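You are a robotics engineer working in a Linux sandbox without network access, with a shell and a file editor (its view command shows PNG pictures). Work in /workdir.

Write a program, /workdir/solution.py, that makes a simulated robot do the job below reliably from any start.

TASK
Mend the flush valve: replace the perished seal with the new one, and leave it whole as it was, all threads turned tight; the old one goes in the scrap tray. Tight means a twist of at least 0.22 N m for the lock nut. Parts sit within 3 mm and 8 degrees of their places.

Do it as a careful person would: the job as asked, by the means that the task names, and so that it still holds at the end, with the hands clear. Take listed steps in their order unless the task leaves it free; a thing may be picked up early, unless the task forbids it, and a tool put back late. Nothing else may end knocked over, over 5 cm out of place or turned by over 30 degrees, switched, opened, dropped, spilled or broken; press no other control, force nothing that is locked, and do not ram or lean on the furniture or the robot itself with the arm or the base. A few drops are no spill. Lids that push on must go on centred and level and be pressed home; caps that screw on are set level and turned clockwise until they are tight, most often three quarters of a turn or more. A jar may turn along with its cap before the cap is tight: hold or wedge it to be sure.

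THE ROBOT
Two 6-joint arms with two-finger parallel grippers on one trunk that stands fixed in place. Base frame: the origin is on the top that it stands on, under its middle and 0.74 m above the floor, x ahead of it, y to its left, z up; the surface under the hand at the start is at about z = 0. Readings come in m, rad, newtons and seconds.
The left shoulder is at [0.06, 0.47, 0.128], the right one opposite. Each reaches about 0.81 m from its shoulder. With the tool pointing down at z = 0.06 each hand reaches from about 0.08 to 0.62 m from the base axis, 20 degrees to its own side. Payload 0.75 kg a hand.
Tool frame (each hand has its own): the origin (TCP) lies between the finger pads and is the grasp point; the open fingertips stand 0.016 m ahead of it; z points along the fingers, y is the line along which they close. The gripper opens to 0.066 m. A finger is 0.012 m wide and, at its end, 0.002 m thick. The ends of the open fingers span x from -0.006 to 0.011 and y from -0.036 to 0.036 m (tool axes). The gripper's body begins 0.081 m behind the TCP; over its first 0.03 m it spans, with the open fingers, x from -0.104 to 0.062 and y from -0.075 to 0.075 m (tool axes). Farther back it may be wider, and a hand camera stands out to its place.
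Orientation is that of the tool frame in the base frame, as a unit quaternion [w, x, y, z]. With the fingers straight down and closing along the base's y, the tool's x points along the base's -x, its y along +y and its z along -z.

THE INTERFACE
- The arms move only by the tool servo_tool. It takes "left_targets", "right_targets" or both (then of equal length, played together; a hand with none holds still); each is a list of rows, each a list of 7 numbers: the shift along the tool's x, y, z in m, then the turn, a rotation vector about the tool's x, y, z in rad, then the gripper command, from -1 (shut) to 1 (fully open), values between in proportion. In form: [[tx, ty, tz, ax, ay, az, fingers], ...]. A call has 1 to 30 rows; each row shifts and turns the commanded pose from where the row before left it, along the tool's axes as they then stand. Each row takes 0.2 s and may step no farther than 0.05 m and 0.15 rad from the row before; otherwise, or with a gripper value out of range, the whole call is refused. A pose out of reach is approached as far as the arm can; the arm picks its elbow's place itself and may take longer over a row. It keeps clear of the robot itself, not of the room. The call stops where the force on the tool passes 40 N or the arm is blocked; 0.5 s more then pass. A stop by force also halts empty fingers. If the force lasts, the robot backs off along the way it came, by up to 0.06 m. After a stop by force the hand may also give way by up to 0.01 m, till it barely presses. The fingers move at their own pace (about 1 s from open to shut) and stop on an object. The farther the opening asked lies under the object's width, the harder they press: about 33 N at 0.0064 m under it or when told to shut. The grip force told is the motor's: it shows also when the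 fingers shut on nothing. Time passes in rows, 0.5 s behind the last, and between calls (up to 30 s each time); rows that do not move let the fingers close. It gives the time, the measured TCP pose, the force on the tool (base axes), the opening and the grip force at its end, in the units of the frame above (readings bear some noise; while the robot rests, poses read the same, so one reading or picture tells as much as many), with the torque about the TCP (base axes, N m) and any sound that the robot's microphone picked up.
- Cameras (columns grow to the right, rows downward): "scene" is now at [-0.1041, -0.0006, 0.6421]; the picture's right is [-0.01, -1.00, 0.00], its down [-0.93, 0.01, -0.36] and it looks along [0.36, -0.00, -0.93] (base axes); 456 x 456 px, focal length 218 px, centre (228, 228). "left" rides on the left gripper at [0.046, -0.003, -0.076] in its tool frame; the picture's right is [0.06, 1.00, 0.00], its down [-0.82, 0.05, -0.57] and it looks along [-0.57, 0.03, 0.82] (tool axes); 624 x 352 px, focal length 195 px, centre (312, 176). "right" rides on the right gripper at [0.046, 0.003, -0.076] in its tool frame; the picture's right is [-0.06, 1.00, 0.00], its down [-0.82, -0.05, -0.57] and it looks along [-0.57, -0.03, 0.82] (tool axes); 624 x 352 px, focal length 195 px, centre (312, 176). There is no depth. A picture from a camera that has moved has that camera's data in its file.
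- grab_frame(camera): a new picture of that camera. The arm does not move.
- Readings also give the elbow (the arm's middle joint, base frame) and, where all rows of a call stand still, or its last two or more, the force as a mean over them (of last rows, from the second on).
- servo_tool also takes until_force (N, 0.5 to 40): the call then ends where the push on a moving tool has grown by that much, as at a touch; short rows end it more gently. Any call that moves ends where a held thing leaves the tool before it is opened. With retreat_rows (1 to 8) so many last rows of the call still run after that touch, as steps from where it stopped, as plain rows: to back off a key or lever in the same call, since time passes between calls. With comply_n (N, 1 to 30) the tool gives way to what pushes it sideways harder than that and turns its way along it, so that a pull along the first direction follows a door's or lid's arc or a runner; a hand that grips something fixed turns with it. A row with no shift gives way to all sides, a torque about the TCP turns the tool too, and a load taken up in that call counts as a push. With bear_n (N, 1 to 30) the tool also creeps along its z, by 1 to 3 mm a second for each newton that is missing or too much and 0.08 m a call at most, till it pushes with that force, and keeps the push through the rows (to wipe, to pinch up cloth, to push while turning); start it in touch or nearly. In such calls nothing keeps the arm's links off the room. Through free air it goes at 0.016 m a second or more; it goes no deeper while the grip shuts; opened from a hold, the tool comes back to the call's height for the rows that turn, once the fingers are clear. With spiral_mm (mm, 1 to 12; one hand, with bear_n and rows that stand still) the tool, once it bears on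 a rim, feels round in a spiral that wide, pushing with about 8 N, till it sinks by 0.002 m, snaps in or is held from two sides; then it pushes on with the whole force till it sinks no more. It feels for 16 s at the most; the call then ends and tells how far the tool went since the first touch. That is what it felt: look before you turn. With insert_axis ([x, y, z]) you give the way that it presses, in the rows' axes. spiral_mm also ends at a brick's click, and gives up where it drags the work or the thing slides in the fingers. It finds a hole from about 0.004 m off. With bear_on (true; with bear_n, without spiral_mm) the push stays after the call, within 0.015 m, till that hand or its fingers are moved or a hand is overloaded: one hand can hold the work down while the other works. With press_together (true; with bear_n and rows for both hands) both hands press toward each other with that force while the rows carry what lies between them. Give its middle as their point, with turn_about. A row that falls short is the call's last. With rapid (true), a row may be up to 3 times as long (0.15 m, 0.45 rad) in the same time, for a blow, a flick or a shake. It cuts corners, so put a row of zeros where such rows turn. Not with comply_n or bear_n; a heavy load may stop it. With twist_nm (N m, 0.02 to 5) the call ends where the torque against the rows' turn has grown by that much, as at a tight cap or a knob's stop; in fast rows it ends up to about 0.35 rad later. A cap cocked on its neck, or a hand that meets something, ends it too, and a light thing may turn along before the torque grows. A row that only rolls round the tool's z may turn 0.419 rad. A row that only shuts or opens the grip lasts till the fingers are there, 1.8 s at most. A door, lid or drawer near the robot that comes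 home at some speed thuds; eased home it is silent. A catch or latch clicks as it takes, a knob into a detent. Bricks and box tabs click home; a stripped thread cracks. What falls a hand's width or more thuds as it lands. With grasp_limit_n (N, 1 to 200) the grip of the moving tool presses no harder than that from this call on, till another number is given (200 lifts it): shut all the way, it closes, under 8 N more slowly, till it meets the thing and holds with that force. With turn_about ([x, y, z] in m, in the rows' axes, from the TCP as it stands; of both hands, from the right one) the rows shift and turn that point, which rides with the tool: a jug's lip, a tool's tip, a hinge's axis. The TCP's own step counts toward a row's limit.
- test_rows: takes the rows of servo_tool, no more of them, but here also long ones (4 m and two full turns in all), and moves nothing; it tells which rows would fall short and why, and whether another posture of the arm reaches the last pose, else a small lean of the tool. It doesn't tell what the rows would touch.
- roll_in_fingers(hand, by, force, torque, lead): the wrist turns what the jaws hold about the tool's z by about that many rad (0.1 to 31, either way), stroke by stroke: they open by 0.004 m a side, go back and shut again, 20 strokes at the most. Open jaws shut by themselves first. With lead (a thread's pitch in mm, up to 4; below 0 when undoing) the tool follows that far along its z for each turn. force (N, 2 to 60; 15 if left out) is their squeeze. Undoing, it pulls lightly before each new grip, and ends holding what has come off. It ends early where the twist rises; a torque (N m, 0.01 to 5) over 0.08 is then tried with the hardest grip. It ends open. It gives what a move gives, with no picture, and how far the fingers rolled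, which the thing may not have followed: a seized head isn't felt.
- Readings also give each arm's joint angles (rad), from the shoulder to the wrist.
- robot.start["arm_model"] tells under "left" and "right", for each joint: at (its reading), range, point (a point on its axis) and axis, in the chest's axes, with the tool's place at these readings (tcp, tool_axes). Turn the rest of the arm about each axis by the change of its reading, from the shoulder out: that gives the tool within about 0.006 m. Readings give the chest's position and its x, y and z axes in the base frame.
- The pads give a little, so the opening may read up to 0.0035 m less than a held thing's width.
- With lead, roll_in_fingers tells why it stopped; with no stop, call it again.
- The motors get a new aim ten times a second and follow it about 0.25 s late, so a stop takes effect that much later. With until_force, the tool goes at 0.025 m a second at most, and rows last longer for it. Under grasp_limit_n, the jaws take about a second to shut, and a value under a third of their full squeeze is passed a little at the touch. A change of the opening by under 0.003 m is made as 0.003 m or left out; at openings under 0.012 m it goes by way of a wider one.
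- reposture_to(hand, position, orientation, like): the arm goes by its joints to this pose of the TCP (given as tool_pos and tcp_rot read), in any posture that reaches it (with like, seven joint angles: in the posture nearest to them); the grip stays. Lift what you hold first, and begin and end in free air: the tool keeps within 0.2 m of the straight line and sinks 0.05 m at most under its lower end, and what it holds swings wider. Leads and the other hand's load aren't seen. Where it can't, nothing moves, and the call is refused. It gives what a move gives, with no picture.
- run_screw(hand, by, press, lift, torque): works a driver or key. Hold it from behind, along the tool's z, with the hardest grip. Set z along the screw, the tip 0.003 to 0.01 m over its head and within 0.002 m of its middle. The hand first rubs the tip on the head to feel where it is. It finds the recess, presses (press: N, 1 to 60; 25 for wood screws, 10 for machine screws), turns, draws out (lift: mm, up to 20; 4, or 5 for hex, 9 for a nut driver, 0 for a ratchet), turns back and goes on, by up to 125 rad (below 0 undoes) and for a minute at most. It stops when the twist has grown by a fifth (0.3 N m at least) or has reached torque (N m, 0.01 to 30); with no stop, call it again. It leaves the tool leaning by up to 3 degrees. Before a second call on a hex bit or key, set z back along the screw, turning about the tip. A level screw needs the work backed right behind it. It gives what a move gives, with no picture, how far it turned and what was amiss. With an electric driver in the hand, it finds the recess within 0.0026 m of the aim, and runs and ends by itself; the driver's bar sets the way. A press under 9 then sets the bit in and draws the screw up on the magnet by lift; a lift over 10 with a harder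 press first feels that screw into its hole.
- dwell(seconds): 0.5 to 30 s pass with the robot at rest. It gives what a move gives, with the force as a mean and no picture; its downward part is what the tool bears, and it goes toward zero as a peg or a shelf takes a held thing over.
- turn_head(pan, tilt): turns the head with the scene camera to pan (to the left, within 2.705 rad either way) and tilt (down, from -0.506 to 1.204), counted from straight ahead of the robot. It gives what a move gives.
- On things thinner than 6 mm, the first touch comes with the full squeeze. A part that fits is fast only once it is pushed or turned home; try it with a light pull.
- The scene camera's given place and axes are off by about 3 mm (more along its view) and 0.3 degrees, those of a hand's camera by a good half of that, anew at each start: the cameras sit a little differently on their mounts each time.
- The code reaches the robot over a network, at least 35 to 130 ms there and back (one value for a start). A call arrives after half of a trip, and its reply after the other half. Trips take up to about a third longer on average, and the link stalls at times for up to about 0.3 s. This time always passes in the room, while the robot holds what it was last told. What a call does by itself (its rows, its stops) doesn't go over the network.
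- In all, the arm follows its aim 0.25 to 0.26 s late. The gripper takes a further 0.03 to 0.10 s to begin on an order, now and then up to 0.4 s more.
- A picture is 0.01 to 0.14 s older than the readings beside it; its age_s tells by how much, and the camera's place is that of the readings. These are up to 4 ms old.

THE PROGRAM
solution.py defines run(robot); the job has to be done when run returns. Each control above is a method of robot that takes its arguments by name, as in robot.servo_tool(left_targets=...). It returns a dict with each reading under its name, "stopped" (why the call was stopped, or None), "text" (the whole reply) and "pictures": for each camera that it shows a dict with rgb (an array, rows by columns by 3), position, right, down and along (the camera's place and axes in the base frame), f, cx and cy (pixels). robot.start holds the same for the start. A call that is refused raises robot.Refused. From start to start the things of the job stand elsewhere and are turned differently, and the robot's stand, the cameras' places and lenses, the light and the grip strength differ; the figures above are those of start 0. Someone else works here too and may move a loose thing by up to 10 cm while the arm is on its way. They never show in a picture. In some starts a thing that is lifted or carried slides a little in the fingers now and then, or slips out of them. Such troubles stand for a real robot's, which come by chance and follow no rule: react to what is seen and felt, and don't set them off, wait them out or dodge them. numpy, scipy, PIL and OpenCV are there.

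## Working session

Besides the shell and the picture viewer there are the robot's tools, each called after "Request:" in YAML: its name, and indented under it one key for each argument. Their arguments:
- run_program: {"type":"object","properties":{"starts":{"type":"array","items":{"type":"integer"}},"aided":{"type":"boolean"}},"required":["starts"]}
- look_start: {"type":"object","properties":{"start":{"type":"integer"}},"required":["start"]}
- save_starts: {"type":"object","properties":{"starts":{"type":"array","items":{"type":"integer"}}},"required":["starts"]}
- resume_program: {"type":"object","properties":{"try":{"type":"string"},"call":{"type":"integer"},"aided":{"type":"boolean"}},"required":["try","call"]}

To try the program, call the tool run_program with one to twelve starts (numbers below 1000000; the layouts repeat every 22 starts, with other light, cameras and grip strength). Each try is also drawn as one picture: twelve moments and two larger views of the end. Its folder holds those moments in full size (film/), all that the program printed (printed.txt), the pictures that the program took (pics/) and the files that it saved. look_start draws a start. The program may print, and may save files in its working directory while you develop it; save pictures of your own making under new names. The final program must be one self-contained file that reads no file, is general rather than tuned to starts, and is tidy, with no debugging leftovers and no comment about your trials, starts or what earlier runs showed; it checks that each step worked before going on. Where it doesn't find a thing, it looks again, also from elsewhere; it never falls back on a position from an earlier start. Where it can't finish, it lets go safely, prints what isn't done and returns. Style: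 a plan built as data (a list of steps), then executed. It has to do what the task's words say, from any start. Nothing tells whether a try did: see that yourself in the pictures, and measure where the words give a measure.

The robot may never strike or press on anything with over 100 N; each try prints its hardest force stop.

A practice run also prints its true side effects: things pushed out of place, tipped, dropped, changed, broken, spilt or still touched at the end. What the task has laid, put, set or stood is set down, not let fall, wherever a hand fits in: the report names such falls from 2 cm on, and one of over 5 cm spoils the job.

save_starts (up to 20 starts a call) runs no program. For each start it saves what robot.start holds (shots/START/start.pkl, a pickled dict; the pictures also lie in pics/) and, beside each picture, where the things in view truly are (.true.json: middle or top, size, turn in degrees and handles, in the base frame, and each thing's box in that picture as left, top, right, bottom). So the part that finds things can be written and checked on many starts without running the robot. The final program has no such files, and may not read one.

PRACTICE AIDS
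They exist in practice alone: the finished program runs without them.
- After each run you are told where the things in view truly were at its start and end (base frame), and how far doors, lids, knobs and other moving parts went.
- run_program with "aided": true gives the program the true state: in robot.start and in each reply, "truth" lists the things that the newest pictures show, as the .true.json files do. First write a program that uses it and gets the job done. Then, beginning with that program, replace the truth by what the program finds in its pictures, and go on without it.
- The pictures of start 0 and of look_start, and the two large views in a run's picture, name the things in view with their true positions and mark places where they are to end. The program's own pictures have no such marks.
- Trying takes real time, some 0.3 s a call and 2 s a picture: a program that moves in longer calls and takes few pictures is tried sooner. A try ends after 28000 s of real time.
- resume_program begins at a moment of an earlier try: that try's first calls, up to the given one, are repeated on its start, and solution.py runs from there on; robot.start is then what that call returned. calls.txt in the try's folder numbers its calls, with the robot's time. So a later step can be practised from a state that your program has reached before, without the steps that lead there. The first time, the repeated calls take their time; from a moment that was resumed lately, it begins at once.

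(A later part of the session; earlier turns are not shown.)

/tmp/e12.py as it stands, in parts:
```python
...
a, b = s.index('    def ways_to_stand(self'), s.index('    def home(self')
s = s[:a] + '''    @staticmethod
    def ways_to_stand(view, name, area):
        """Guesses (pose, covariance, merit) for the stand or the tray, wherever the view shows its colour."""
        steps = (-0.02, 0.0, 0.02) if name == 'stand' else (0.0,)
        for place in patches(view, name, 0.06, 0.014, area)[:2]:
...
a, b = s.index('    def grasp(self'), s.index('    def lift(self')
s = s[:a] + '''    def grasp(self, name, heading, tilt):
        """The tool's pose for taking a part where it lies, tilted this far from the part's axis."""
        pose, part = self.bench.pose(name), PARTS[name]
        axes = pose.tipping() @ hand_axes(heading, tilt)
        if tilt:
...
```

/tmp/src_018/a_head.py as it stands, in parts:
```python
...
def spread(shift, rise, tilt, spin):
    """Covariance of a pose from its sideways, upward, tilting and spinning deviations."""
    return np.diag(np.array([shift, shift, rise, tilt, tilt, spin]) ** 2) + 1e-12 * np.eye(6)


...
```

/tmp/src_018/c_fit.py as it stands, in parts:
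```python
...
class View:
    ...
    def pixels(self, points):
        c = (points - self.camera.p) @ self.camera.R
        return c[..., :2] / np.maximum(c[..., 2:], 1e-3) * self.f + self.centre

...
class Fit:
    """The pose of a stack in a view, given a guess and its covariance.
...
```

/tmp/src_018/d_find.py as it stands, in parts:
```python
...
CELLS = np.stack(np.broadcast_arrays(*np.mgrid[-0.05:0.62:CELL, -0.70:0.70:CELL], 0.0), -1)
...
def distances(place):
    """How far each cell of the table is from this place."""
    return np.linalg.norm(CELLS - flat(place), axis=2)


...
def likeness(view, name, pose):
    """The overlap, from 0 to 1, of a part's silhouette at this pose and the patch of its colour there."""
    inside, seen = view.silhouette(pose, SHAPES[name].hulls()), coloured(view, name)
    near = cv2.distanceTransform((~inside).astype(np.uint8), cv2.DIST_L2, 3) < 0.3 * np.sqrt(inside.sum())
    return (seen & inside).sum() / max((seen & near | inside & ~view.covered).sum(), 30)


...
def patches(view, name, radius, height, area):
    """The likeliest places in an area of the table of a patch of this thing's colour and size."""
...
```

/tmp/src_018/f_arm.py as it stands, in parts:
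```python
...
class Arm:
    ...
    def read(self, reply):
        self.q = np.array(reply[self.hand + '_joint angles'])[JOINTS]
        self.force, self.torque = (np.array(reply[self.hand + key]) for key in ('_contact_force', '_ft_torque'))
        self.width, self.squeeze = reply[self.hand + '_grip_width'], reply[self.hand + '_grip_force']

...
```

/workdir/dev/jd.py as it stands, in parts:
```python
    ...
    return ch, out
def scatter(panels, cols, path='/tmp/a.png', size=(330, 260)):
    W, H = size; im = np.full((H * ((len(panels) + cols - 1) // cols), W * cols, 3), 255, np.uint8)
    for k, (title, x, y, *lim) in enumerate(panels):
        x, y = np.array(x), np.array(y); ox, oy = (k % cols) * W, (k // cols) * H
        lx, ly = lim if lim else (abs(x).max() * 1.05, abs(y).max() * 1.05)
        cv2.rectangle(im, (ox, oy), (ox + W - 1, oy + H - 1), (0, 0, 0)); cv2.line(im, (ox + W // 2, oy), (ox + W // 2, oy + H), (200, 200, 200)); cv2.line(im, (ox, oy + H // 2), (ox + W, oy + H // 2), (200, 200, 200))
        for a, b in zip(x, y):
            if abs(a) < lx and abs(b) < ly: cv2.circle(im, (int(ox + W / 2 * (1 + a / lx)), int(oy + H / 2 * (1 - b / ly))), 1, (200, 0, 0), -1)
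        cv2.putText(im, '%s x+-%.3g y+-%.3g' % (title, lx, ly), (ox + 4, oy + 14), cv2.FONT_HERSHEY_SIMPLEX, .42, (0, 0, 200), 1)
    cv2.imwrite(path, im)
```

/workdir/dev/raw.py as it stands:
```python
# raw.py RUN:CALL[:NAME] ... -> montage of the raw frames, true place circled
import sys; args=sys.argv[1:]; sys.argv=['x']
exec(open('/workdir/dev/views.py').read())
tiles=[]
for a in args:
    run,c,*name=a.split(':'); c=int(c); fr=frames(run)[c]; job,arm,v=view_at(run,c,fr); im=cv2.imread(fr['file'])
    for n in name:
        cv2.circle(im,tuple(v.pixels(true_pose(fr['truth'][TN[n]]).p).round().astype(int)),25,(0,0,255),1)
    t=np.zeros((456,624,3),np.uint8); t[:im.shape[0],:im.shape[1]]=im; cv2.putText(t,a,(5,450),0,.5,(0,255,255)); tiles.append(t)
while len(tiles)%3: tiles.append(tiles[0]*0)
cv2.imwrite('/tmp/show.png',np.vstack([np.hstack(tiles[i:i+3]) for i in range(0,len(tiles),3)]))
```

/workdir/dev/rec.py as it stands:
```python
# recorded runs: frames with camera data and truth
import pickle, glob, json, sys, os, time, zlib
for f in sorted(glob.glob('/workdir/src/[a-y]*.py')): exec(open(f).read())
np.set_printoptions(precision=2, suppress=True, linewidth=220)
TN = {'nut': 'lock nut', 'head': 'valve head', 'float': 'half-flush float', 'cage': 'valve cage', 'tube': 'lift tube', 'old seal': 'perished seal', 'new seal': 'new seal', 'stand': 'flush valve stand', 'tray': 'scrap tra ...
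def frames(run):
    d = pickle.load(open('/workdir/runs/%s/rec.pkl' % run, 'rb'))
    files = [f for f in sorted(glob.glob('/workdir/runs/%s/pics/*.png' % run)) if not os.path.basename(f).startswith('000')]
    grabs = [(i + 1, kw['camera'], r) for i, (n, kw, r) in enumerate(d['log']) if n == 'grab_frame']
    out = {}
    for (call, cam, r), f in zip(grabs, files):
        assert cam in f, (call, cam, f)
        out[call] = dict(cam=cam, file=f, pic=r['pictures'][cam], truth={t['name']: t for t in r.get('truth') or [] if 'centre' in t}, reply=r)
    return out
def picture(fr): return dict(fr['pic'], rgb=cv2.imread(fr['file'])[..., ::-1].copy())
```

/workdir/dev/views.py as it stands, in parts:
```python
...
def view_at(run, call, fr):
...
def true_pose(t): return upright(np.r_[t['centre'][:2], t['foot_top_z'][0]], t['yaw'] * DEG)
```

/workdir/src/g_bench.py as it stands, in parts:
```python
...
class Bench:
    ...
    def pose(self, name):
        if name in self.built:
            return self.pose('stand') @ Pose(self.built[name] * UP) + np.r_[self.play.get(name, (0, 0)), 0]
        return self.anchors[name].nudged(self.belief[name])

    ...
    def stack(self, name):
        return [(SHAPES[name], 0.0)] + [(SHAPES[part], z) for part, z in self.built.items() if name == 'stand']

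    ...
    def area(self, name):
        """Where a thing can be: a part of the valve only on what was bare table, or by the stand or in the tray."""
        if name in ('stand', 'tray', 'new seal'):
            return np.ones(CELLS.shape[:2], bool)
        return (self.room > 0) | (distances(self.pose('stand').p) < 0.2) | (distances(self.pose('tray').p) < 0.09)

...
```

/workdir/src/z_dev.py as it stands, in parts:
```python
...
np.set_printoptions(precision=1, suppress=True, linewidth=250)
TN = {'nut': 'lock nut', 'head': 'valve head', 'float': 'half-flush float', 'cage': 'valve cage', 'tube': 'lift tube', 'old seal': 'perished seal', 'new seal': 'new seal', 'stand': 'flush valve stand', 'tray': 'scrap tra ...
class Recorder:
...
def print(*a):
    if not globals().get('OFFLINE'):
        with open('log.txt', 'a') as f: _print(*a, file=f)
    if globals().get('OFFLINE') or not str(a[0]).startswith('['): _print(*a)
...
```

View /tmp/show.png

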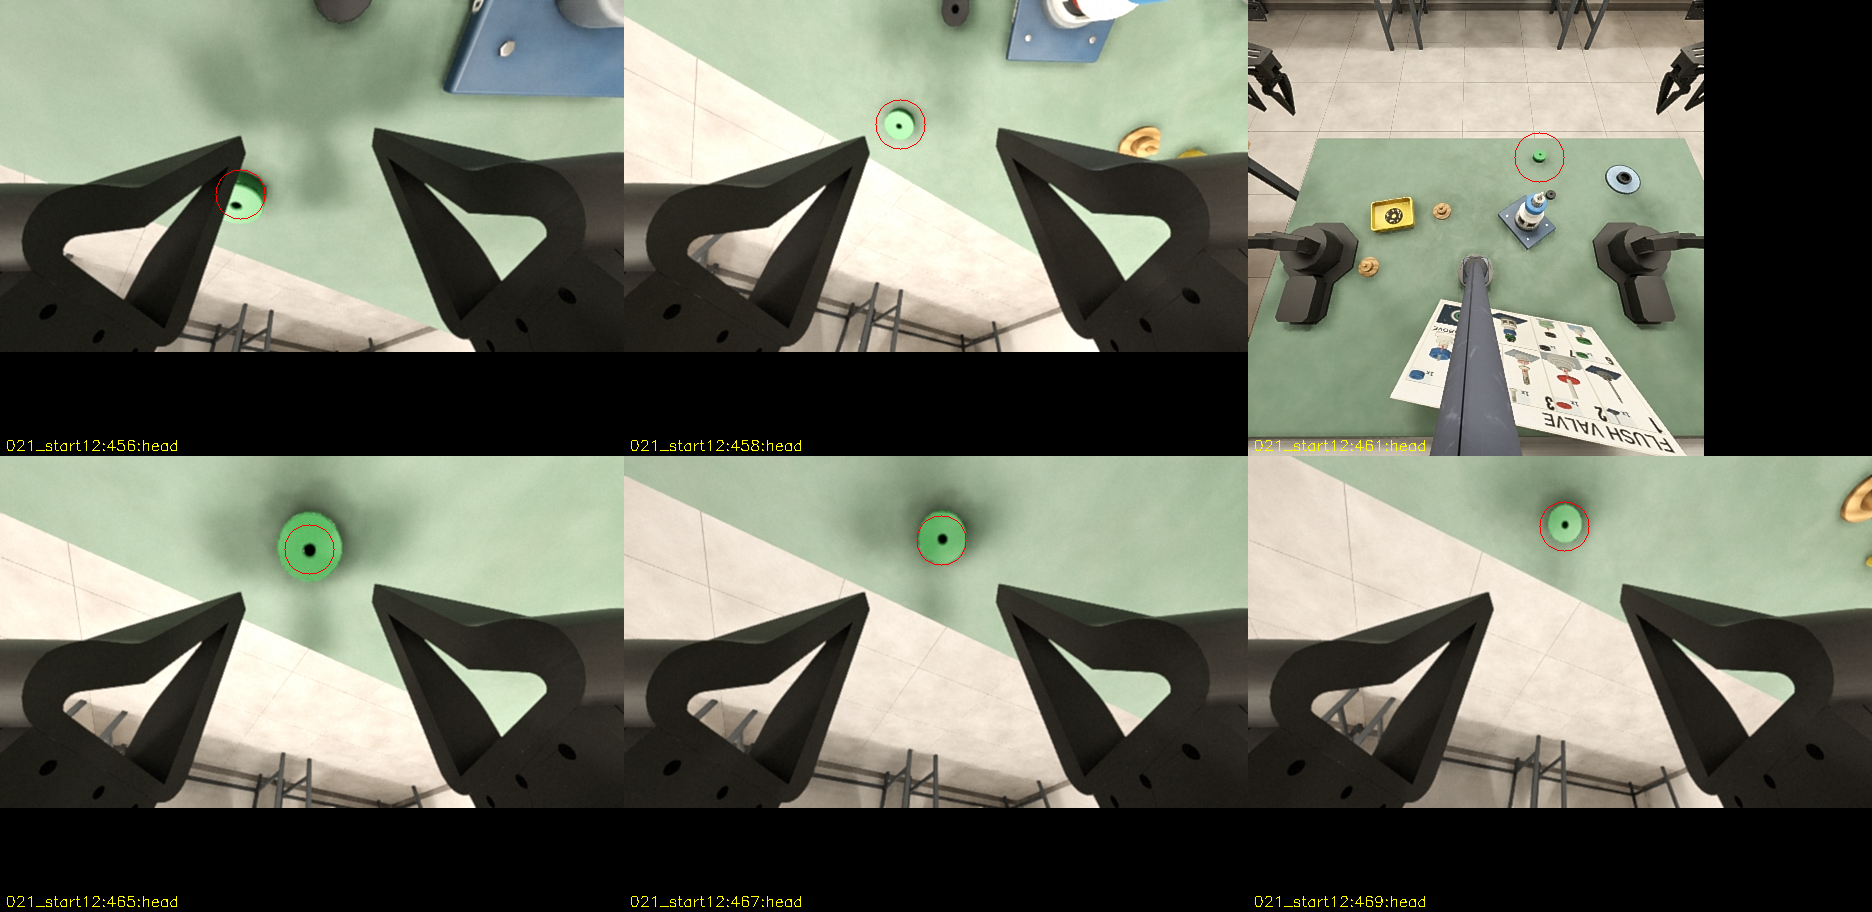

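```bash
cd /workdir; export OMP_NUM_THREADS=1 OPENBLAS_NUM_THREADS=1; cat > /tmp/t.py <<'E'
import sys; sys.argv=['x']
exec(open('/workdir/dev/views.py').read())
run='021_start12'; F=frames(run)
for c in (458,461,463,465,467,469):
    job,arm,v=view_at(run,c,F[c]); b=job.bench; t=true_pose(F[c]['truth']['valve head'])
    i=np.unravel_index(distances(t.p).argmin(),CELLS.shape[:2])
    u,w=v.pixels(t.p+(0.012,0,0.019)).round().astype(int)
    print(c,'room',b.room[i],'area',b.area('head')[i],'hsv',v.hsv[w,u],'patches',patches(v,'head',0.023,0.019,np.ones(CELLS.shape[:2],bool)))
    f=Fit(v,b.stack('head'),t,spread(.008,.003,.015,.18)); print('   fit',f.overall,f.sharpness,f.count,likeness(v,'head',f.pose),f.pose.p)
cv2.imwrite('/tmp/a.png',cv2.resize(np.clip(b.room*2500+(b.room>0)*60,0,255).astype(np.uint8)[::-1,::-1],None,fx=3,fy=3))
E
python3 /tmp/t.py;python3 dev/raw.py 021_start12:4 021_start12:6 021_start12:8
```

```text
458 room 0.0 area False hsv [122.59   0.29   1.19] patches [array([ 0.42, -0.24,  0.  ])]
   fit 0.9801980198019802 0.59803694 101 0.6816479400749064 [ 0.42 -0.23 -0.  ]
461 room 0.0 area False hsv [123.6    0.3    1.27] patches [array([ 0.41, -0.23,  0.  ])]
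   fit 1.0 0.72265 100 0.644808743169399 [ 0.42 -0.23 -0.  ]
463 room 0.0 area False hsv [124.76   0.35   1.23] patches [array([ 0.42, -0.23,  0.  ])]
   fit 1.0 0.74795204 100 0.664804469273743 [ 0.42 -0.23 -0.  ]
465 room 0.0 area False hsv [125.49   0.48   0.9 ] patches [array([ 0.42, -0.24,  0.  ])]
   fit 1.0 0.67157763 101 0.9230160822567888 [ 0.42 -0.23 -0.  ]
467 room 0.0 area False hsv [124.05   0.44   0.93] patches [array([ 0.42, -0.24,  0.  ])]
   fit 1.0 0.67294824 100 0.9091322126306225 [ 0.42 -0.23 -0.  ]
469 room 0.0 area False hsv [119.57   0.3    1.08] patches [array([ 0.42, -0.24,  0.  ])]
   fit 1.0 0.6909948 100 0.902502157031924 [ 0.42 -0.23 -0.  ]
```

View /tmp/a.png

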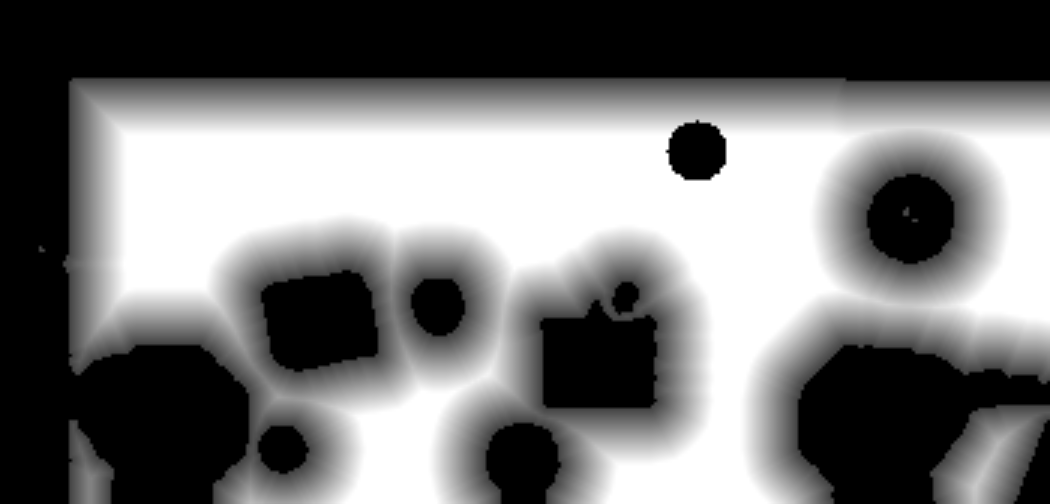

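View /tmp/show.png

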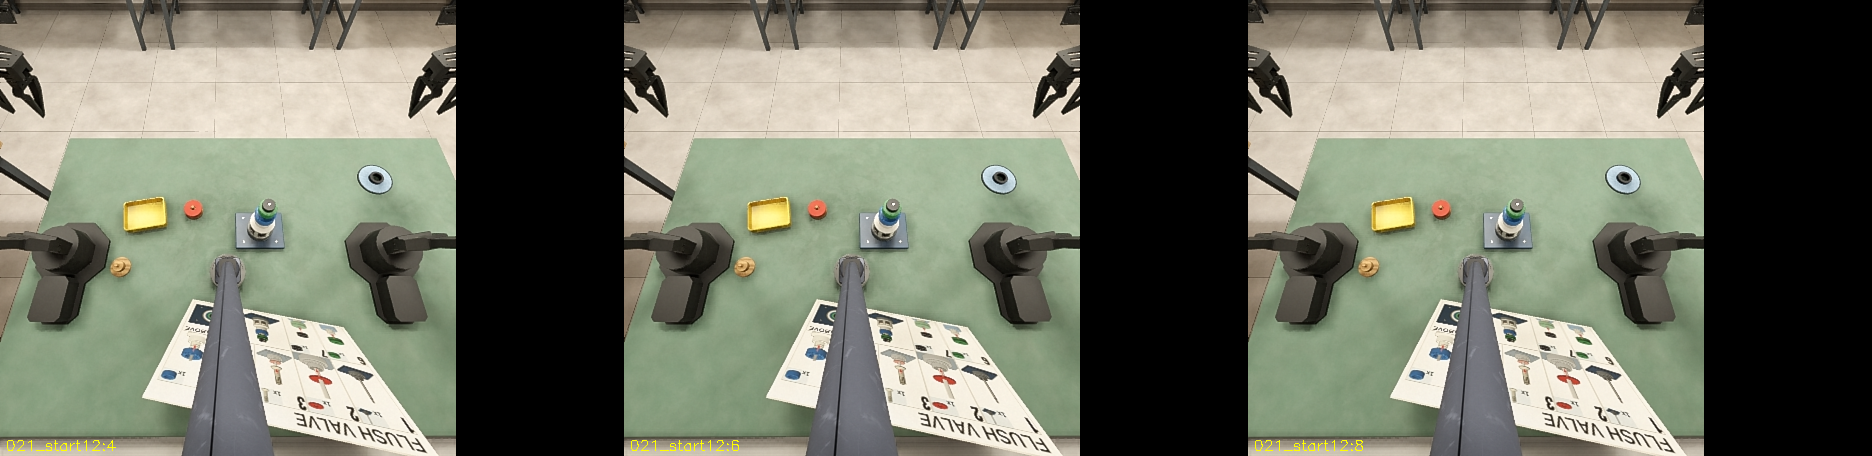

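```bash
cd /workdir; for d in runs/017_* runs/018_* runs/021_*; do echo "== $d"; awk '/STEP 10 /,/STEP 11 /' $d/log.txt | grep -A0 "move\* \|settle" | awk '/settle/{s=$0} /foot/{print}' | sed -E 's/.*move\* \[[^]]*\] miss (\[[^]]*\]) F (\[[^]]*\]) foot (.*)/\1 \2 \3/' | tr -s ' ' | head -8 | paste -sd'|' | cut -c1-330; done
```

```text
== runs/017_start220
[0. 0.2 2. ] [-0.5 7. 2.5] 182.5|[0.1 0.7 1.6] [0.8 6.4 3. ] 149.1|[0.8 0.7 0.1] [-0.4 1. 2.6] 114.1|[ 0.9 -0.1 0.1] [1.2 1.2 2.6] 79.2|[ 0.9 -0.8 2.3] [0.1 1.2 9.9] 61.1
== runs/017_start221
[0.1 1.2 1.1] [-0.3 6.4 2.9] 180.5|[0.6 0.5 0.2] [-0.7 8.3 3.4] 144.5|[ 0.4 0.3 -0.4] [-0.4 1.6 3.5] 108.0|[0.8 0.6 0.9] [0.1 0.4 2.5] 72.7|[1. 0.9 1.6] [ 0.7 1.2 12.9] 59.2
== runs/017_start222
[-0.1 0.3 0. ] [-2.1 6.6 3.5] 179.3|[ 0.4 -0.4 1.5] [0.4 7.6 1.8] 144.5|[0.7 0.7 0.2] [1. 1.1 3. ] 108.4|[0.4 0.9 0. ] [-0.4 3.6 2.9] 72.2|[0.6 1.3 1.8] [-0.2 3.3 9.9] 59.4
== runs/017_start223
[ 1. -1. 0.7] [-0.5 7.9 4.7] 181.3|[ 1.3 -2.4 21.9] [-0.9 -3.5 -2.2] 168.4|[0.5 0.1 0.1] [1. 6.6 2.9] 161.9|[ 0.4 -0. -2.1] [0.1 0.4 2.5] 124.8|[ 0.3 -0.4 1.7] [ 1.4 -0.4 4.3] 91.6|[ 0. -0.9 2.6] [-0.7 0.5 13.3] 61.4
== runs/017_start224
[ 0.3 -0.1 0.5] [0.2 6.9 4.3] 180.4|[ 0.3 -0.1 0.1] [-1.2 6.9 2.2] 145.0|[ 0.4 0.5 -0.6] [-0.8 1. 2.4] 108.8|[ 1.6 -0.7 -0.1] [-0.7 0.7 2.2] 73.1|[1.8 0.1 1.6] [2.1 0.1 7.8] 59.8
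== runs/017_start225
[ 0.2 0.9 -0.4] [-1.3 6.5 3.1] 179.3|[ 0.9 -1.1 23.4] [ 0.7 -5.3 -4.5] 167.0|[-0.8 1.7 -0.2] [0. 6.5 1.5] 159.2|[ 0.5 -0.3 0.5] [-0.5 5.9 1.6] 123.8|[-0.5 -0.7 -1. ] [0.3 0.4 2.4] 87.0|[-0.1 0.5 2.4] [-1.8 -0.1 11.6] 60.4
== runs/017_start226
[-0.9 0.4 0.9] [0.3 6.5 2. ] 180.3|[ 0.3 -0. 0.1] [-2.3 6.5 2. ] 144.4|[ 0.5 0.6 -0.2] [-0.8 1.4 2.2] 108.2|[0.6 0.6 1.2] [-0.8 1.8 1.5] 73.3|[-0.1 0.9 1.8] [-1.8 4.1 8.7] 59.6
== runs/017_start227
[0.3 0.5 0.7] [-0.8 5.6 3.6] 181.6|[ 0.3 -0.3 0.1] [-0.5 6.5 2.8] 147.1|[ 0.6 -0.5 -1.2] [ 0.3 -0.2 1.9] 111.3|[ 0.6 -0.1 0. ] [0.3 0. 2.8] 76.7|[0.6 0. 2. ] [-0.4 -0.1 8.7] 61.2
== runs/017_start228
[0.6 0.9 0.1] [-1. 6.4 2.7] 179.3|[0.6 0.1 0.8] [0. 7.5 1.5] 143.9|[ 0.4 0.2 -1.7] [0. 0.7 2.3] 105.9|[0.8 0.9 1.1] [-1.5 1. 1.9] 70.6|[0.7 0.1 1.3] [0.5 1.6 7. ] 58.8
== runs/017_start229
[ 0.1 1.1 -0.1] [-0.3 6.1 3. ] 181.0|[ 0.3 0.5 -0.1] [-0.3 7.9 3.2] 146.4|[ 0.5 -0.2 -2.2] [-0.8 1.8 1.7] 109.8|[0.5 0. 0.2] [-0.1 0.9 2.3] 75.5|[0.9 0.4 1.5] [0.3 1. 8.7] 60.9
== runs/017_start230
[-0.4 -0.7 0. ] [1.9 6.5 3.5] 180.8|[-0.1 0.1 0.6] [1.1 6.7 2.5] 146.6|[ 0.7 0.3 -0.4] [-0.7 2.1 3. ] 111.4|[0.9 0.9 1.7] [1.4 2.8 2.8] 78.4|[0.4 1.1 1.8] [ 1.2 5.4 11.1] 60.9
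== runs/017_start231
[-1.3 0.4 -0.8] [0.3 6.9 3.3] 179.4|[ 0.1 -0.1 1.1] [-2. 6.3 2.4] 145.2|[ 0.2 -0.1 0. ] [-0.4 1.7 2.3] 110.0|[ 1.1 0.4 -0.6] [0.4 0.7 2.2] 74.1|[1.2 0.1 2.1] [1.1 1.7 8.2] 60.7
== runs/018_start1
[-0.9 -1. 0.4] [-1.1 8.4 4.1] 179.6|[-0.4 -0.1 1.5] [-0.6 6. 3.6] 144.7|[ 0.4 0.6 -1.3] [-1.8 1.2 2.9] 106.9|[0.1 0.7 2.3] [-1.7 5. 5.8] 72.9|[-0.1 2. 1.9] [-0.9 7.1 11.2] 59.3
== runs/018_start10
[ 0.5 -0.9 -0.7] [2.3 7.2 3.4] 179.7|[ 0.9 0.3 -1.4] [2.4 7.4 3. ] 143.3|[ 1.3 -0.3 0.5] [0.7 0.7 1.6] 108.8|[1.7 0.4 0.9] [0.8 0. 3.8] 74.6|[ 1.9 -0.1 2.9] [ 1.2 1.5 10.2] 61.6
== runs/018_start12

== runs/018_start19
[ 0.4 -0. -1. ] [1.2 5.5 3.6] 178.3|[ 0.7 -0.3 0.6] [0.4 7.8 1.8] 142.6|[ 1. -0.9 -0.8] [-0.5 1.5 1.8] 105.6|[ 0.9 0.2 -0.1] [-0.6 0.7 2.1] 69.3|[ 0.5 -0.3 2.2] [-0.2 1.3 9.1] 59.8
== runs/018_start20

== runs/018_start4

== runs/021_start12
[-0.8 1.5 -0.3] [1.5 8.6 3.6] 180.4|[-2.9 -1. 22.9] [-0.3 3.7 22.3] 168.7|[-1.4 -1.2 6.8] [-0.4 5.4 7.8] 168.0|[-0.1 -1.3 7.1] [0.8 5.5 8.8] 168.2|[-0.9 -1.3 7.1] [1.4 4. 9.4] 168.3|[ 0.1 -0.1 1.3] [1.3 8. 2.9] 162.4|[-0.9 0.1 13.3] [ 2.3 2.8 12.1] 141.2|[0.6 0.5 7.3] [1.5 8.6 8.8] 142.3
== runs/021_start14

== runs/021_start16
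[-0.9 0.1 0.3] [-0.2 6.8 3.7] 181.4|[-1. -2.5 20.5] [ 0.1 -0.7 -0.8] 167.6
== runs/021_start2
[ 1.1 1.2 -0.6] [ 0.8 -1.2 3.3] 25.7|[1.6 0.2 2.7] [-1.3 1.3 6.7] 1.3|[-0.7 0.4 1.2] [-1.3 7. 3. ] 179.8|[ 0.1 -0.7 0.7] [-1.4 6.6 2.1] 143.6|[-0.8 0. 0.1] [-1.5 2.6 2.3] 106.7|[-1.4 0.9 1.7] [-2.3 2. 3.6] 71.5|[-1.4 0.7 2.3] [-3.7 4.6 9.7] 59.1
== runs/021_start20

== runs/021_start7
```

```bash
cd /workdir; for s in 20 2 7 16; do echo "=== $s"; grep -n "STEP\|While\|DROPPED\|STOPPED" runs/021_start$s/log.txt | cut -c1-170 | sed -n '9,$p'; done
```

```text
=== 20
161:[174 -1s] STEP 8 put the old seal in the scrap tray real 1272 offsets [ -3.5  -0.7  14.9  23.  -31.5  11.8]
189:[198 263s] DROPPED old seal from [266.4 -28.2  89.9] ['g', 'travel', 'put']
190:While trying to put the old seal in the scrap tray: the old seal was dropped for practice.
213:[221 312s] DROPPED old seal from [247.4 188.6  71.7] ['g', 'travel', 'approach']
214:While trying to put the old seal in the scrap tray: the old seal was dropped for practice.
245:[251 357s] STEP 9 put on the new seal real 1629 offsets [ -2.9  -1.6  11.9  22.3 -30.3  50. ]
275:[280 392s] DROPPED new seal from [148.2 -97.9  92.7] ['g', 'thread_on', 'put_on']
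276:While trying to put on the new seal: the new seal was dropped for practice.
282:[285 -1s] STEP 10 put on the tube real 1781 offsets [ -1.7  -1.3  11.4  22.1 -29.8  51. ]
291:[294 412s] STOPPED stopped in row 4 (right hand): the force on the tool passed its limit at 40 N (the readings are from after the stop); the commanded pose is now the
295:While trying to put on the tube: the right hand cannot get there.
298:While trying to put on the tube: the tube slipped out of the fingers.
318:[315 440s] DROPPED tube from [ 162.3 -149.9  258.2] ['g', 'travel', 'approach']
319:While trying to put on the tube: the tube was dropped for practice.
330:While trying to put on the tube: the right hand cannot get at the tube.
332:While trying to put on the tube: the right hand cannot get at the tube.
334:While trying to put on the tube: the right hand cannot get at the tube.
=== 2
156:[169 -1s] STEP 8 put the old seal in the scrap tray real 1265 offsets [  6.9  -1.5  11.   25.7 -16.3  -3.4]
181:[189 260s] DROPPED old seal from [  41.  -149.1  199.3] ['g', 'lift', 'pick']
182:While trying to put the old seal in the scrap tray: the old seal was dropped for practice.
234:[238 324s] DROPPED old seal from [ 76.  200.1  68.4] ['g', 'travel', 'put']
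235:While trying to put the old seal in the scrap tray: the old seal was dropped for practice.
251:[255 362s] STOPPED stopped in row 3 (left hand): the force on the tool passed its limit at 44 N (the readings are from after the stop); the commanded pose is now the 
253:While trying to put the old seal in the scrap tray: the fingers do not get round the old seal.
257:[259 371s] STEP 9 put on the new seal real 1670 offsets [  5.5   2.    5.3  25.9 -15.4   0.5]
282:[283 397s] DROPPED new seal from [  41.5 -148.   168. ] ['g', 'peck', 'thread_on']
283:While trying to put on the new seal: the new seal was dropped for practice.
288:[287 -1s] STEP 10 put on the tube real 1783 offsets [  5.6   0.7   5.4  25.6 -15.4   0.7]
299:[298 422s] DROPPED tube from [ 182.  -289.7  143.1] ['g', 'travel', 'approach']
300:While trying to put on the tube: the tube was dropped for practice.
371:[367 -1s] STEP 11 put on the cage real 2157 offsets [  5.4   5.2   0.2  24.6 -14.8   0.8]
383:[380 539s] DROPPED cage from [ 132.6 -172.5  229.6] ['g', 'travel', 'approach']
384:While trying to put on the cage: the cage was dropped for practice.
416:[410 -1s] STEP 12 put on the float real 2331 offsets [  5.    5.8   1.3  25.1 -14.7   0.8]
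439:[432 -1s] STEP 13 put on the head real 2419 offsets [  5.1   5.9   0.7  25.2 -14.8   0.9]
458:[452 627s] STOPPED stopped in row 6 (right hand): the force on the tool changed by as much as was asked; the commanded pose now lies on the row's line, as far along a
461:[454 628s] DROPPED head from [  36.4 -147.6  190.4] ['g', 'peck', 'thread_on']
462:While trying to put on the head: the head was dropped for practice.
467:[458 -1s] STEP 14 screw the nut on tight real 2508 offsets [  5.3   6.    0.2  24.9 -14.7   0.8]
485:[476 656s] DROPPED nut from [  33.9 -144.3  200.8] ['g', 'peck', 'thread_on']
486:While trying to screw the nut on tight: the nut was dropped for practice.
521:While trying to screw the nut on tight: the nut was not found.
558:While trying to screw the nut on tight: the nut was not found.
595:While trying to screw the nut on tight: the nut was not found.
632:While trying to screw the nut on tight: the nut was not found.
669:While trying to screw the nut on tight: the nut was not found.
=== 7
152:[160 -1s] STEP 8 put the old seal in the scrap tray real 1280 offsets [ 1.  -2.4  7.1 20.9 -2.6 22.1]
177:[181 260s] DROPPED old seal from [  40.  -146.8  181.7] ['g', 'lift', 'pick']
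178:While trying to put the old seal in the scrap tray: the old seal was dropped for practice.
227:[229 324s] DROPPED old seal from [183.9 131.7  81.1] ['g', 'travel', 'approach']
228:While trying to put the old seal in the scrap tray: the old seal was dropped for practice.
251:[252 370s] STOPPED stopped in row 1 (left hand): the force on the tool passed its limit at 40 N (the readings are from after the stop); the commanded pose is now the 
255:[255 373s] STOPPED stopped in row 1 (left hand): the force on the tool passed its limit at 43 N (the readings are from after the stop); the commanded pose is now the 
287:[285 415s] STEP 9 put on the new seal real 1833 offsets [-8.7  2.5  8.6 21.4 -2.6 13.4]
305:[301 433s] DROPPED new seal from [  42.6 -146.8  199.7] ['g', 'thread_on', 'put_on']
306:While trying to put on the new seal: the new seal was dropped for practice.
311:[305 -1s] STEP 10 put on the tube real 1908 offsets [-8.3  1.8  9.5 21.2 -2.4 12.4]
330:[323 466s] DROPPED tube from [  35.7 -148.3  279.9] ['g', 'thread_on', 'put_on']
331:While trying to put on the tube: the tube was dropped for practice.
336:[327 -1s] STEP 11 put on the cage real 2014 offsets [-8.2  1.   9.9 21.3 -2.5 12.2]
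351:[341 494s] DROPPED cage from [  35.4 -148.2  232.5] ['g', 'thread_on', 'put_on']
352:While trying to put on the cage: the cage was dropped for practice.
357:[345 -1s] STEP 12 put on the float real 2092 offsets [-8.3  0.3  9.7 21.5 -2.8 12.4]
375:[361 522s] DROPPED float from [  33.5 -147.9  177.1] ['g', 'peck', 'thread_on']
376:While trying to put on the float: the float was dropped for practice.
381:[365 -1s] STEP 13 put on the head real 2170 offsets [-8.1 -0.2  8.4 21.3 -3.2 12.5]
404:[387 -1s] STEP 14 screw the nut on tight real 2250 offsets [-8.  -0.3  9.1 21.2 -3.4 12.6]
422:[402 574s] DROPPED nut from [  34.6 -147.4  209.4] ['g', 'peck', 'thread_on']
423:While trying to screw the nut on tight: the nut was dropped for practice.
481:[474 689s] STOPPED stopped in row 4 (right hand): the torque grew by the amount asked; the commanded pose is now the measured one
=== 16
153:[167 -1s] STEP 8 put the old seal in the scrap tray real 1293 offsets [-15.4  -2.7   5.1  72.3  11.   18.4]
180:[189 269s] DROPPED old seal from [  38.  -145.5  220. ] ['g', 'lift', 'pick']
181:While trying to put the old seal in the scrap tray: the old seal was dropped for practice.
243:[248 347s] STEP 9 put on the new seal real 1618 offsets [-18.9   5.7   4.   73.8  11.1  52.3]
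273:[275 -1s] STEP 10 put on the tube real 1737 offsets [-19.1   5.4   5.2  73.9  11.3  52. ]
299:[298 409s] STOPPED stopped in row 8 (right hand): the force on the tool changed by as much as was asked; the commanded pose now lies on the row's line, as far along a
302:[300 412s] DROPPED tube from [  31.6 -148.3  256.8] ['g', 'peck', 'thread_on']
303:While trying to put on the tube: the tube was dropped for practice.
308:[304 -1s] STEP 11 put on the cage real 1883 offsets [-19.1   4.5   4.6  73.9  10.9  51.2]
320:[316 435s] DROPPED cage from [ 267.1 -381.7  133.2] ['g', 'travel', 'approach']
321:While trying to put on the cage: the cage was dropped for practice.
331:[327 468s] STOPPED stopped in row 24 (right hand): the force on the tool passed its limit at 41 N (the readings are from after the stop); the commanded pose is now th
333:While trying to put on the cage: the right hand met something on its way.
346:While trying to put on the cage: the cage is not where it was.
369:While trying to put on the cage: the fingers missed the cage.
379:While trying to put on the cage: the fingers missed the cage.
389:While trying to put on the cage: the fingers missed the cage.
```

```bash
cd /workdir; awk '/STEP 10 /,/DROPPED tube/' runs/021_start20/log.txt | cut -c1-200 | head -40; for st in 9 11 12 13 14; do echo "#### step $st"; for d in runs/017_* runs/018_* runs/021_*; do echo -n "$(basename $d) "; awk "/STEP $st /,/STEP $((st+1)) |RECOVER|gauge/" $d/log.txt | grep "move\*" | grep foot | sed -E 's/.*move\* \[[^]]*\] miss (\[[^]]*\]) F \[[^]]* ([-0-9.]+) *\] foot (.*)/\3(\2)/' | tr -s ' ' | head -12 | paste -sd' ' | cut -c1-200; done; done
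```

```text
[285 -1s] STEP 10 put on the tube real 1781 offsets [ -1.7  -1.3  11.4  22.1 -29.8  51. ]
[286 406s]   move [ 134.  -298.1  133.9] miss [-2.   0.6 -0.1] F [1.1 4.2 1.1] 
[287 -1s]   sight tube True ov0.97 sh0.85 su1 n160 moved [ 0.2  0.1 -0.1] [ 134.3 -298.2   -0.1] y-10 t0.2 T(128 -301 0 y78 t0)
[288 407s]   move [ 134.1 -298.   113.9] miss [ 1.2  0.5 -1.4] F [-0.8  0.   2.5] 
[289 -1s]   sight tube True ov0.94 sh0.78 su1 n161 moved [ 0.  -0.3  0. ] [ 134.3 -298.3   -0.1] y-10 t0.2 T(128 -301 0 y78 t0)
[290 408s]   move [ 134.1 -298.1   88.9] miss [-0.8 -1.3  0.3] F [-0.1  1.9  3.6] 
[291 -1s]   sight tube True ov0.97 sh0.76 su6 n160 moved [-0.3 -0.7 -0.2] [ 134.2 -298.5   -0.1] y-10 t0.2 T(128 -301 0 y78 t0)
[292 409s]   settle 1 calls [-0.5 -0.7  0.5] -> [0.  0.6 0.3] lean [ 0.7 -3.3  1.2]
[293 410s]   take tube tilt 0 w 0.0253 gf 27.3 F [ 2.   0.7 -0.5] T [-7.  6.  5.]
[294 412s] STOPPED stopped in row 4 (right hand): the force on the tool passed its limit at 40 N (the readings are from after the stop); the commanded pose is now the measured one
[294 412s] EASED right 0.0247 0.2
[294 412s]   move [ 134.1 -297.6  119.2] miss [0.6 0.4 2.4] F [ 2.6  0.7 -0.5] foot 32.3
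[295 -1s]   load tube ov0.96 sh0.81 su12 n148 grip [ -5.3  -0.6 121.3] [-0.2 -0.2] [ 138.3 -292.4    0.3] y-9 t0.2 T(132 -295 0 y71 t0)
While trying to put on the tube: the right hand cannot get there.
[295 -1s] RECOVER tube snapshot 103
[296 -1s]   load tube ov0.96 sh0.82 su0 n148 grip [ -5.4  -0.6 121.8] [-0.3 -0.2] [ 138.4 -292.2   -0.1] y-9 t0.1 T(132 -295 0 y71 t0)
While trying to put on the tube: the tube slipped out of the fingers.
[297 415s] RECOVER tube snapshot 104
[300 421s]   move [139.1 -97.  232.1] miss [-1.4  0.4 -3.7] F [-0.8 -6.  -2.4] 
[301 -1s]   sight stand True ov0.96 sh0.72 su3 n544 moved [ 0.3 -0.6  0.3] [139.9 -97.8  -0.8] y0 t0.2 T(135 -100 0 y90 t0)
[301 -1s]   search_rod tube None T(132 -295 0 y71 t0)
[302 425s]   move [ 134.4 -297.2  240. ] miss [ 0.1 -1.5  0.5] F [0.4 4.4 2.6] 
[303 -1s]   search tube True [ 137.7 -292.5    0. ] y0 t0.0 m2.40 ov0.99 sh0.86 li0.86 n162 T(132 -295 0 y71 t0)
[304 428s]   move [ 137.7 -292.5  170. ] miss [-0.4  0.4  0.4] F [0.8 0.3 3.2] 
[305 -1s]   search tube True [ 138.1 -293.1    0. ] y0 t0.0 m2.39 ov0.94 sh0.87 li0.88 n160 T(132 -295 0 y71 t0)
[306 430s]   move [ 138.1 -293.1  134. ] miss [ 0.6 -1.2 -0. ] F [-0.6  0.3  2.6] 
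[307 -1s]   sight tube True ov0.93 sh0.84 su1 n160 moved [ 0.1  1.  -0.3] [ 138.2 -292.1   -0. ] y0 t0.1 T(132 -295 0 y71 t0)
[308 432s]   move [ 138.1 -292.   114. ] miss [-0.1  0.6 -1.4] F [1.4 0.1 2.9] 
[309 -1s]   sight tube True ov0.92 sh0.79 su5 n161 moved [-0.2 -0.5 -0.4] [ 138.1 -292.3   -0. ] y-0 t0.1 T(132 -295 0 y71 t0)
[310 433s]   move [ 138.  -292.2   89. ] miss [-0.2  0.3  0.5] F [0.9 0.1 2.9] 
[311 -1s]   sight tube True ov0.95 sh0.77 su1 n162 moved [-0.1 -0.3 -0.1] [ 138.  -292.4   -0. ] y-0 t0.1 T(132 -295 0 y71 t0)
[311 -1s]   settle 0 calls [-0.1  0.5  0.6] -> [-0.1  0.5  0.6] lean [ 0.4  1.9 -1.6]
[312 434s]   take tube tilt 0 w 0.0258 gf 29.5 F [ 1.7 -0.4  6.9] T [ 2. 16.  6.]
[313 436s]   move [ 138.3 -291.5  119.6] miss [ 0.2  0.2 -0.2] F [ 0.3  0.4 -4.4] foot 29.7
[314 -1s]   load tube ov0.94 sh0.82 su0 n132 grip [ 0.6  0.3 88.9] [ 0.  -0.2] [ 138.9 -291.2   30.4] y-0 t0.6 T(132 -295 30 y71 t1)
[315 440s] SOUND heard: thud
[315 440s] DROPPED tube from [ 162.3 -149.9  258.2] ['g', 'travel', 'approach']
#### step 9
017_start220 181.3(2.1) 160.1(2.2) 124.3(3.7) 90.8(4.3) 56.8(2.2)
017_start221 181.2(3.3) 159.7(2.2) 123.1(2.5) 88.6(3.9) 54.9(6.1)
017_start222 181.2(2.8) 167.2(15.4) 161.3(4.1) 125.0(2.) 89.5(2.7) 55.3(6.6)
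017_start223 181.9(2.8) 160.2(3.5) 125.0(3.1) 90.2(3.7) 56.4(7.1)
017_start224 182.6(2.5) 160.7(2.7) 126.6(3.6) 90.9(3.1) 56.6(6.)
017_start225 180.5(1.5) 158.2(3.) 121.2(2.3) 85.6(2.9) 55.6(6.)
017_start226 181.0(2.2) 158.8(3.2) 123.0(3.) 87.7(3.4) 55.0(6.6)
017_start227 182.6(2.4) 160.9(2.) 126.2(3.) 91.9(2.6) 58.1(2.2)
017_start228 181.6(1.9) 159.2(2.7) 123.1(2.8) 87.5(2.) 55.1(7.4)
017_start229 183.5(2.1) 161.2(2.6) 126.8(2.6) 92.8(3.1) 58.4(3.1)
017_start230 182.6(2.5) 161.4(3.) 126.4(2.4) 91.0(2.3) 57.3(3.4)
017_start231 182.1(2.5) 160.1(2.5) 125.0(3.4) 89.5(2.) 55.9(6.)
018_start1 
018_start10 
018_start12 
018_start19 
018_start20 
018_start4 
021_start12 181.6(3.2) 160.8(2.5) 126.0(3.) 89.1(1.8) 56.4(4.9)
021_start14 182.5(2.9) 160.7(2.5) 125.7(2.6) 91.9(4.1) 57.5(5.)
021_start16 182.1(2.8) 161.1(3.8) 127.1(3.2) 91.6(2.4) 57.5(4.6)
021_start2 181.0(2.9)
021_start20 181.5(1.6) 160.0(2.9) 127.5(4.9) 91.4(4.3)
021_start7 
#### step 11
017_start220 105.4(2.6) 70.3(2.4) 35.2(1.8)
017_start221 104.3(3.2) 67.6(3.) 33.0(6.9)
017_start222 105.3(3.5) 69.0(2.3) 32.5(2.)
017_start223 106.1(2.5) 70.6(2.7) 36.3(2.6)
017_start224 105.0(2.6) 70.1(2.6) 35.6(3.6)
017_start225 104.7(2.8) 69.2(1.7) 34.1(8.)
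017_start226 104.3(1.3) 68.5(2.4) 32.8(9.)
017_start227 106.6(2.1) 72.2(3.1) 39.0(1.8) 34.6(13.1)
017_start228 105.2(1.9) 68.4(2.7) 32.7(1.7)
017_start229 106.0(2.8) 71.5(2.8) 36.0(2.6)
017_start230 105.8(2.1) 72.7(2.5) 38.5(3.) 34.8(10.1)
017_start231 106.0(2.6) 72.0(2.7) 35.6(2.3)
018_start1 
018_start10 
018_start12 
018_start19 
018_start20 
018_start4 
021_start12 105.5(2.) 70.9(3.4) 35.2(2.9)
021_start14 
021_start16 
021_start2 
021_start20 
021_start7 
#### step 12
017_start220 153.0(1.4) 119.2(2.2) 114.9(11.6)
017_start221 152.5(2.9) 116.4(5.)
017_start222 151.9(2.5) 116.5(2.8) 112.6(12.)
017_start223 153.2(4.3) 119.0(2.7) 114.2(11.7)
017_start224 153.4(3.2) 117.7(3.7) 113.4(8.2)
017_start225 151.4(2.8) 116.7(2.1) 113.5(12.2)
017_start226 151.8(2.6) 116.1(2.5)
017_start227 154.0(2.5) 120.0(2.4) 115.2(10.6)
017_start228 151.0(2.2) 115.7(3.4)
017_start229 155.3(3.2) 121.8(3.1) 114.6(11.3)
017_start230 154.3(3.2) 119.0(3.4) 114.7(9.7)
017_start231 153.6(2.9) 117.9(3.1) 113.7(11.1)
018_start1 
018_start10 
018_start12 
018_start19 
018_start20 
018_start4 
021_start12 
021_start14 
021_start16 
021_start2 151.0(2.9) 113.9(2.6)
021_start20 
021_start7 
#### step 13
017_start220 182.3(1.3) 172.9(-2.8) 166.2(3.1) 153.4(11.8)
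017_start221 180.0(3.) 171.3(-1.8) 162.0(3.6) 151.7(12.)
017_start222 178.4(3.1) 151.3(9.5)
017_start223 180.0(3.) 153.7(9.7)
017_start224 179.6(3.2) 152.0(10.2)
017_start225 180.9(3.) 152.4(8.8)
017_start226 179.9(3.5) 151.6(10.)
017_start227 180.7(2.5) 154.0(11.4)
017_start228 179.6(2.5) 151.6(11.8)
017_start229 181.6(2.3) 153.7(11.4)
017_start230 181.0(3.) 153.4(8.3)
017_start231 180.8(1.8) 152.8(9.9)
018_start1 
018_start10 
018_start12 
018_start19 
018_start20 
018_start4 
021_start12 
021_start14 
021_start16 
021_start2 176.1(2.7) 171.1(-2.9)
021_start20 
021_start7 180.8(2.8) 154.1(11.4)
#### step 14
017_start220 181.3(5.9)
017_start221 178.8(6.4)
017_start222 178.5(5.8)
017_start223 180.1(2.5)
017_start224 185.0(3.9) 186.4(15.1) 187.4(15.) 180.4(3.3)
017_start225 186.8(14.1) 185.8(14.2) 186.7(16.6) 187.1(15.8) 179.3(5.5)
017_start226 179.0(2.6)
017_start227 181.1(4.4)
017_start228 178.6(4.1)
017_start229 180.7(8.8)
017_start230 181.7(3.1)
017_start231 180.1(5.8)
018_start1 
018_start10 
018_start12 
018_start19 
018_start20 
018_start4 
021_start12 
021_start14 
021_start16 
021_start2 
021_start20 
021_start7 
```

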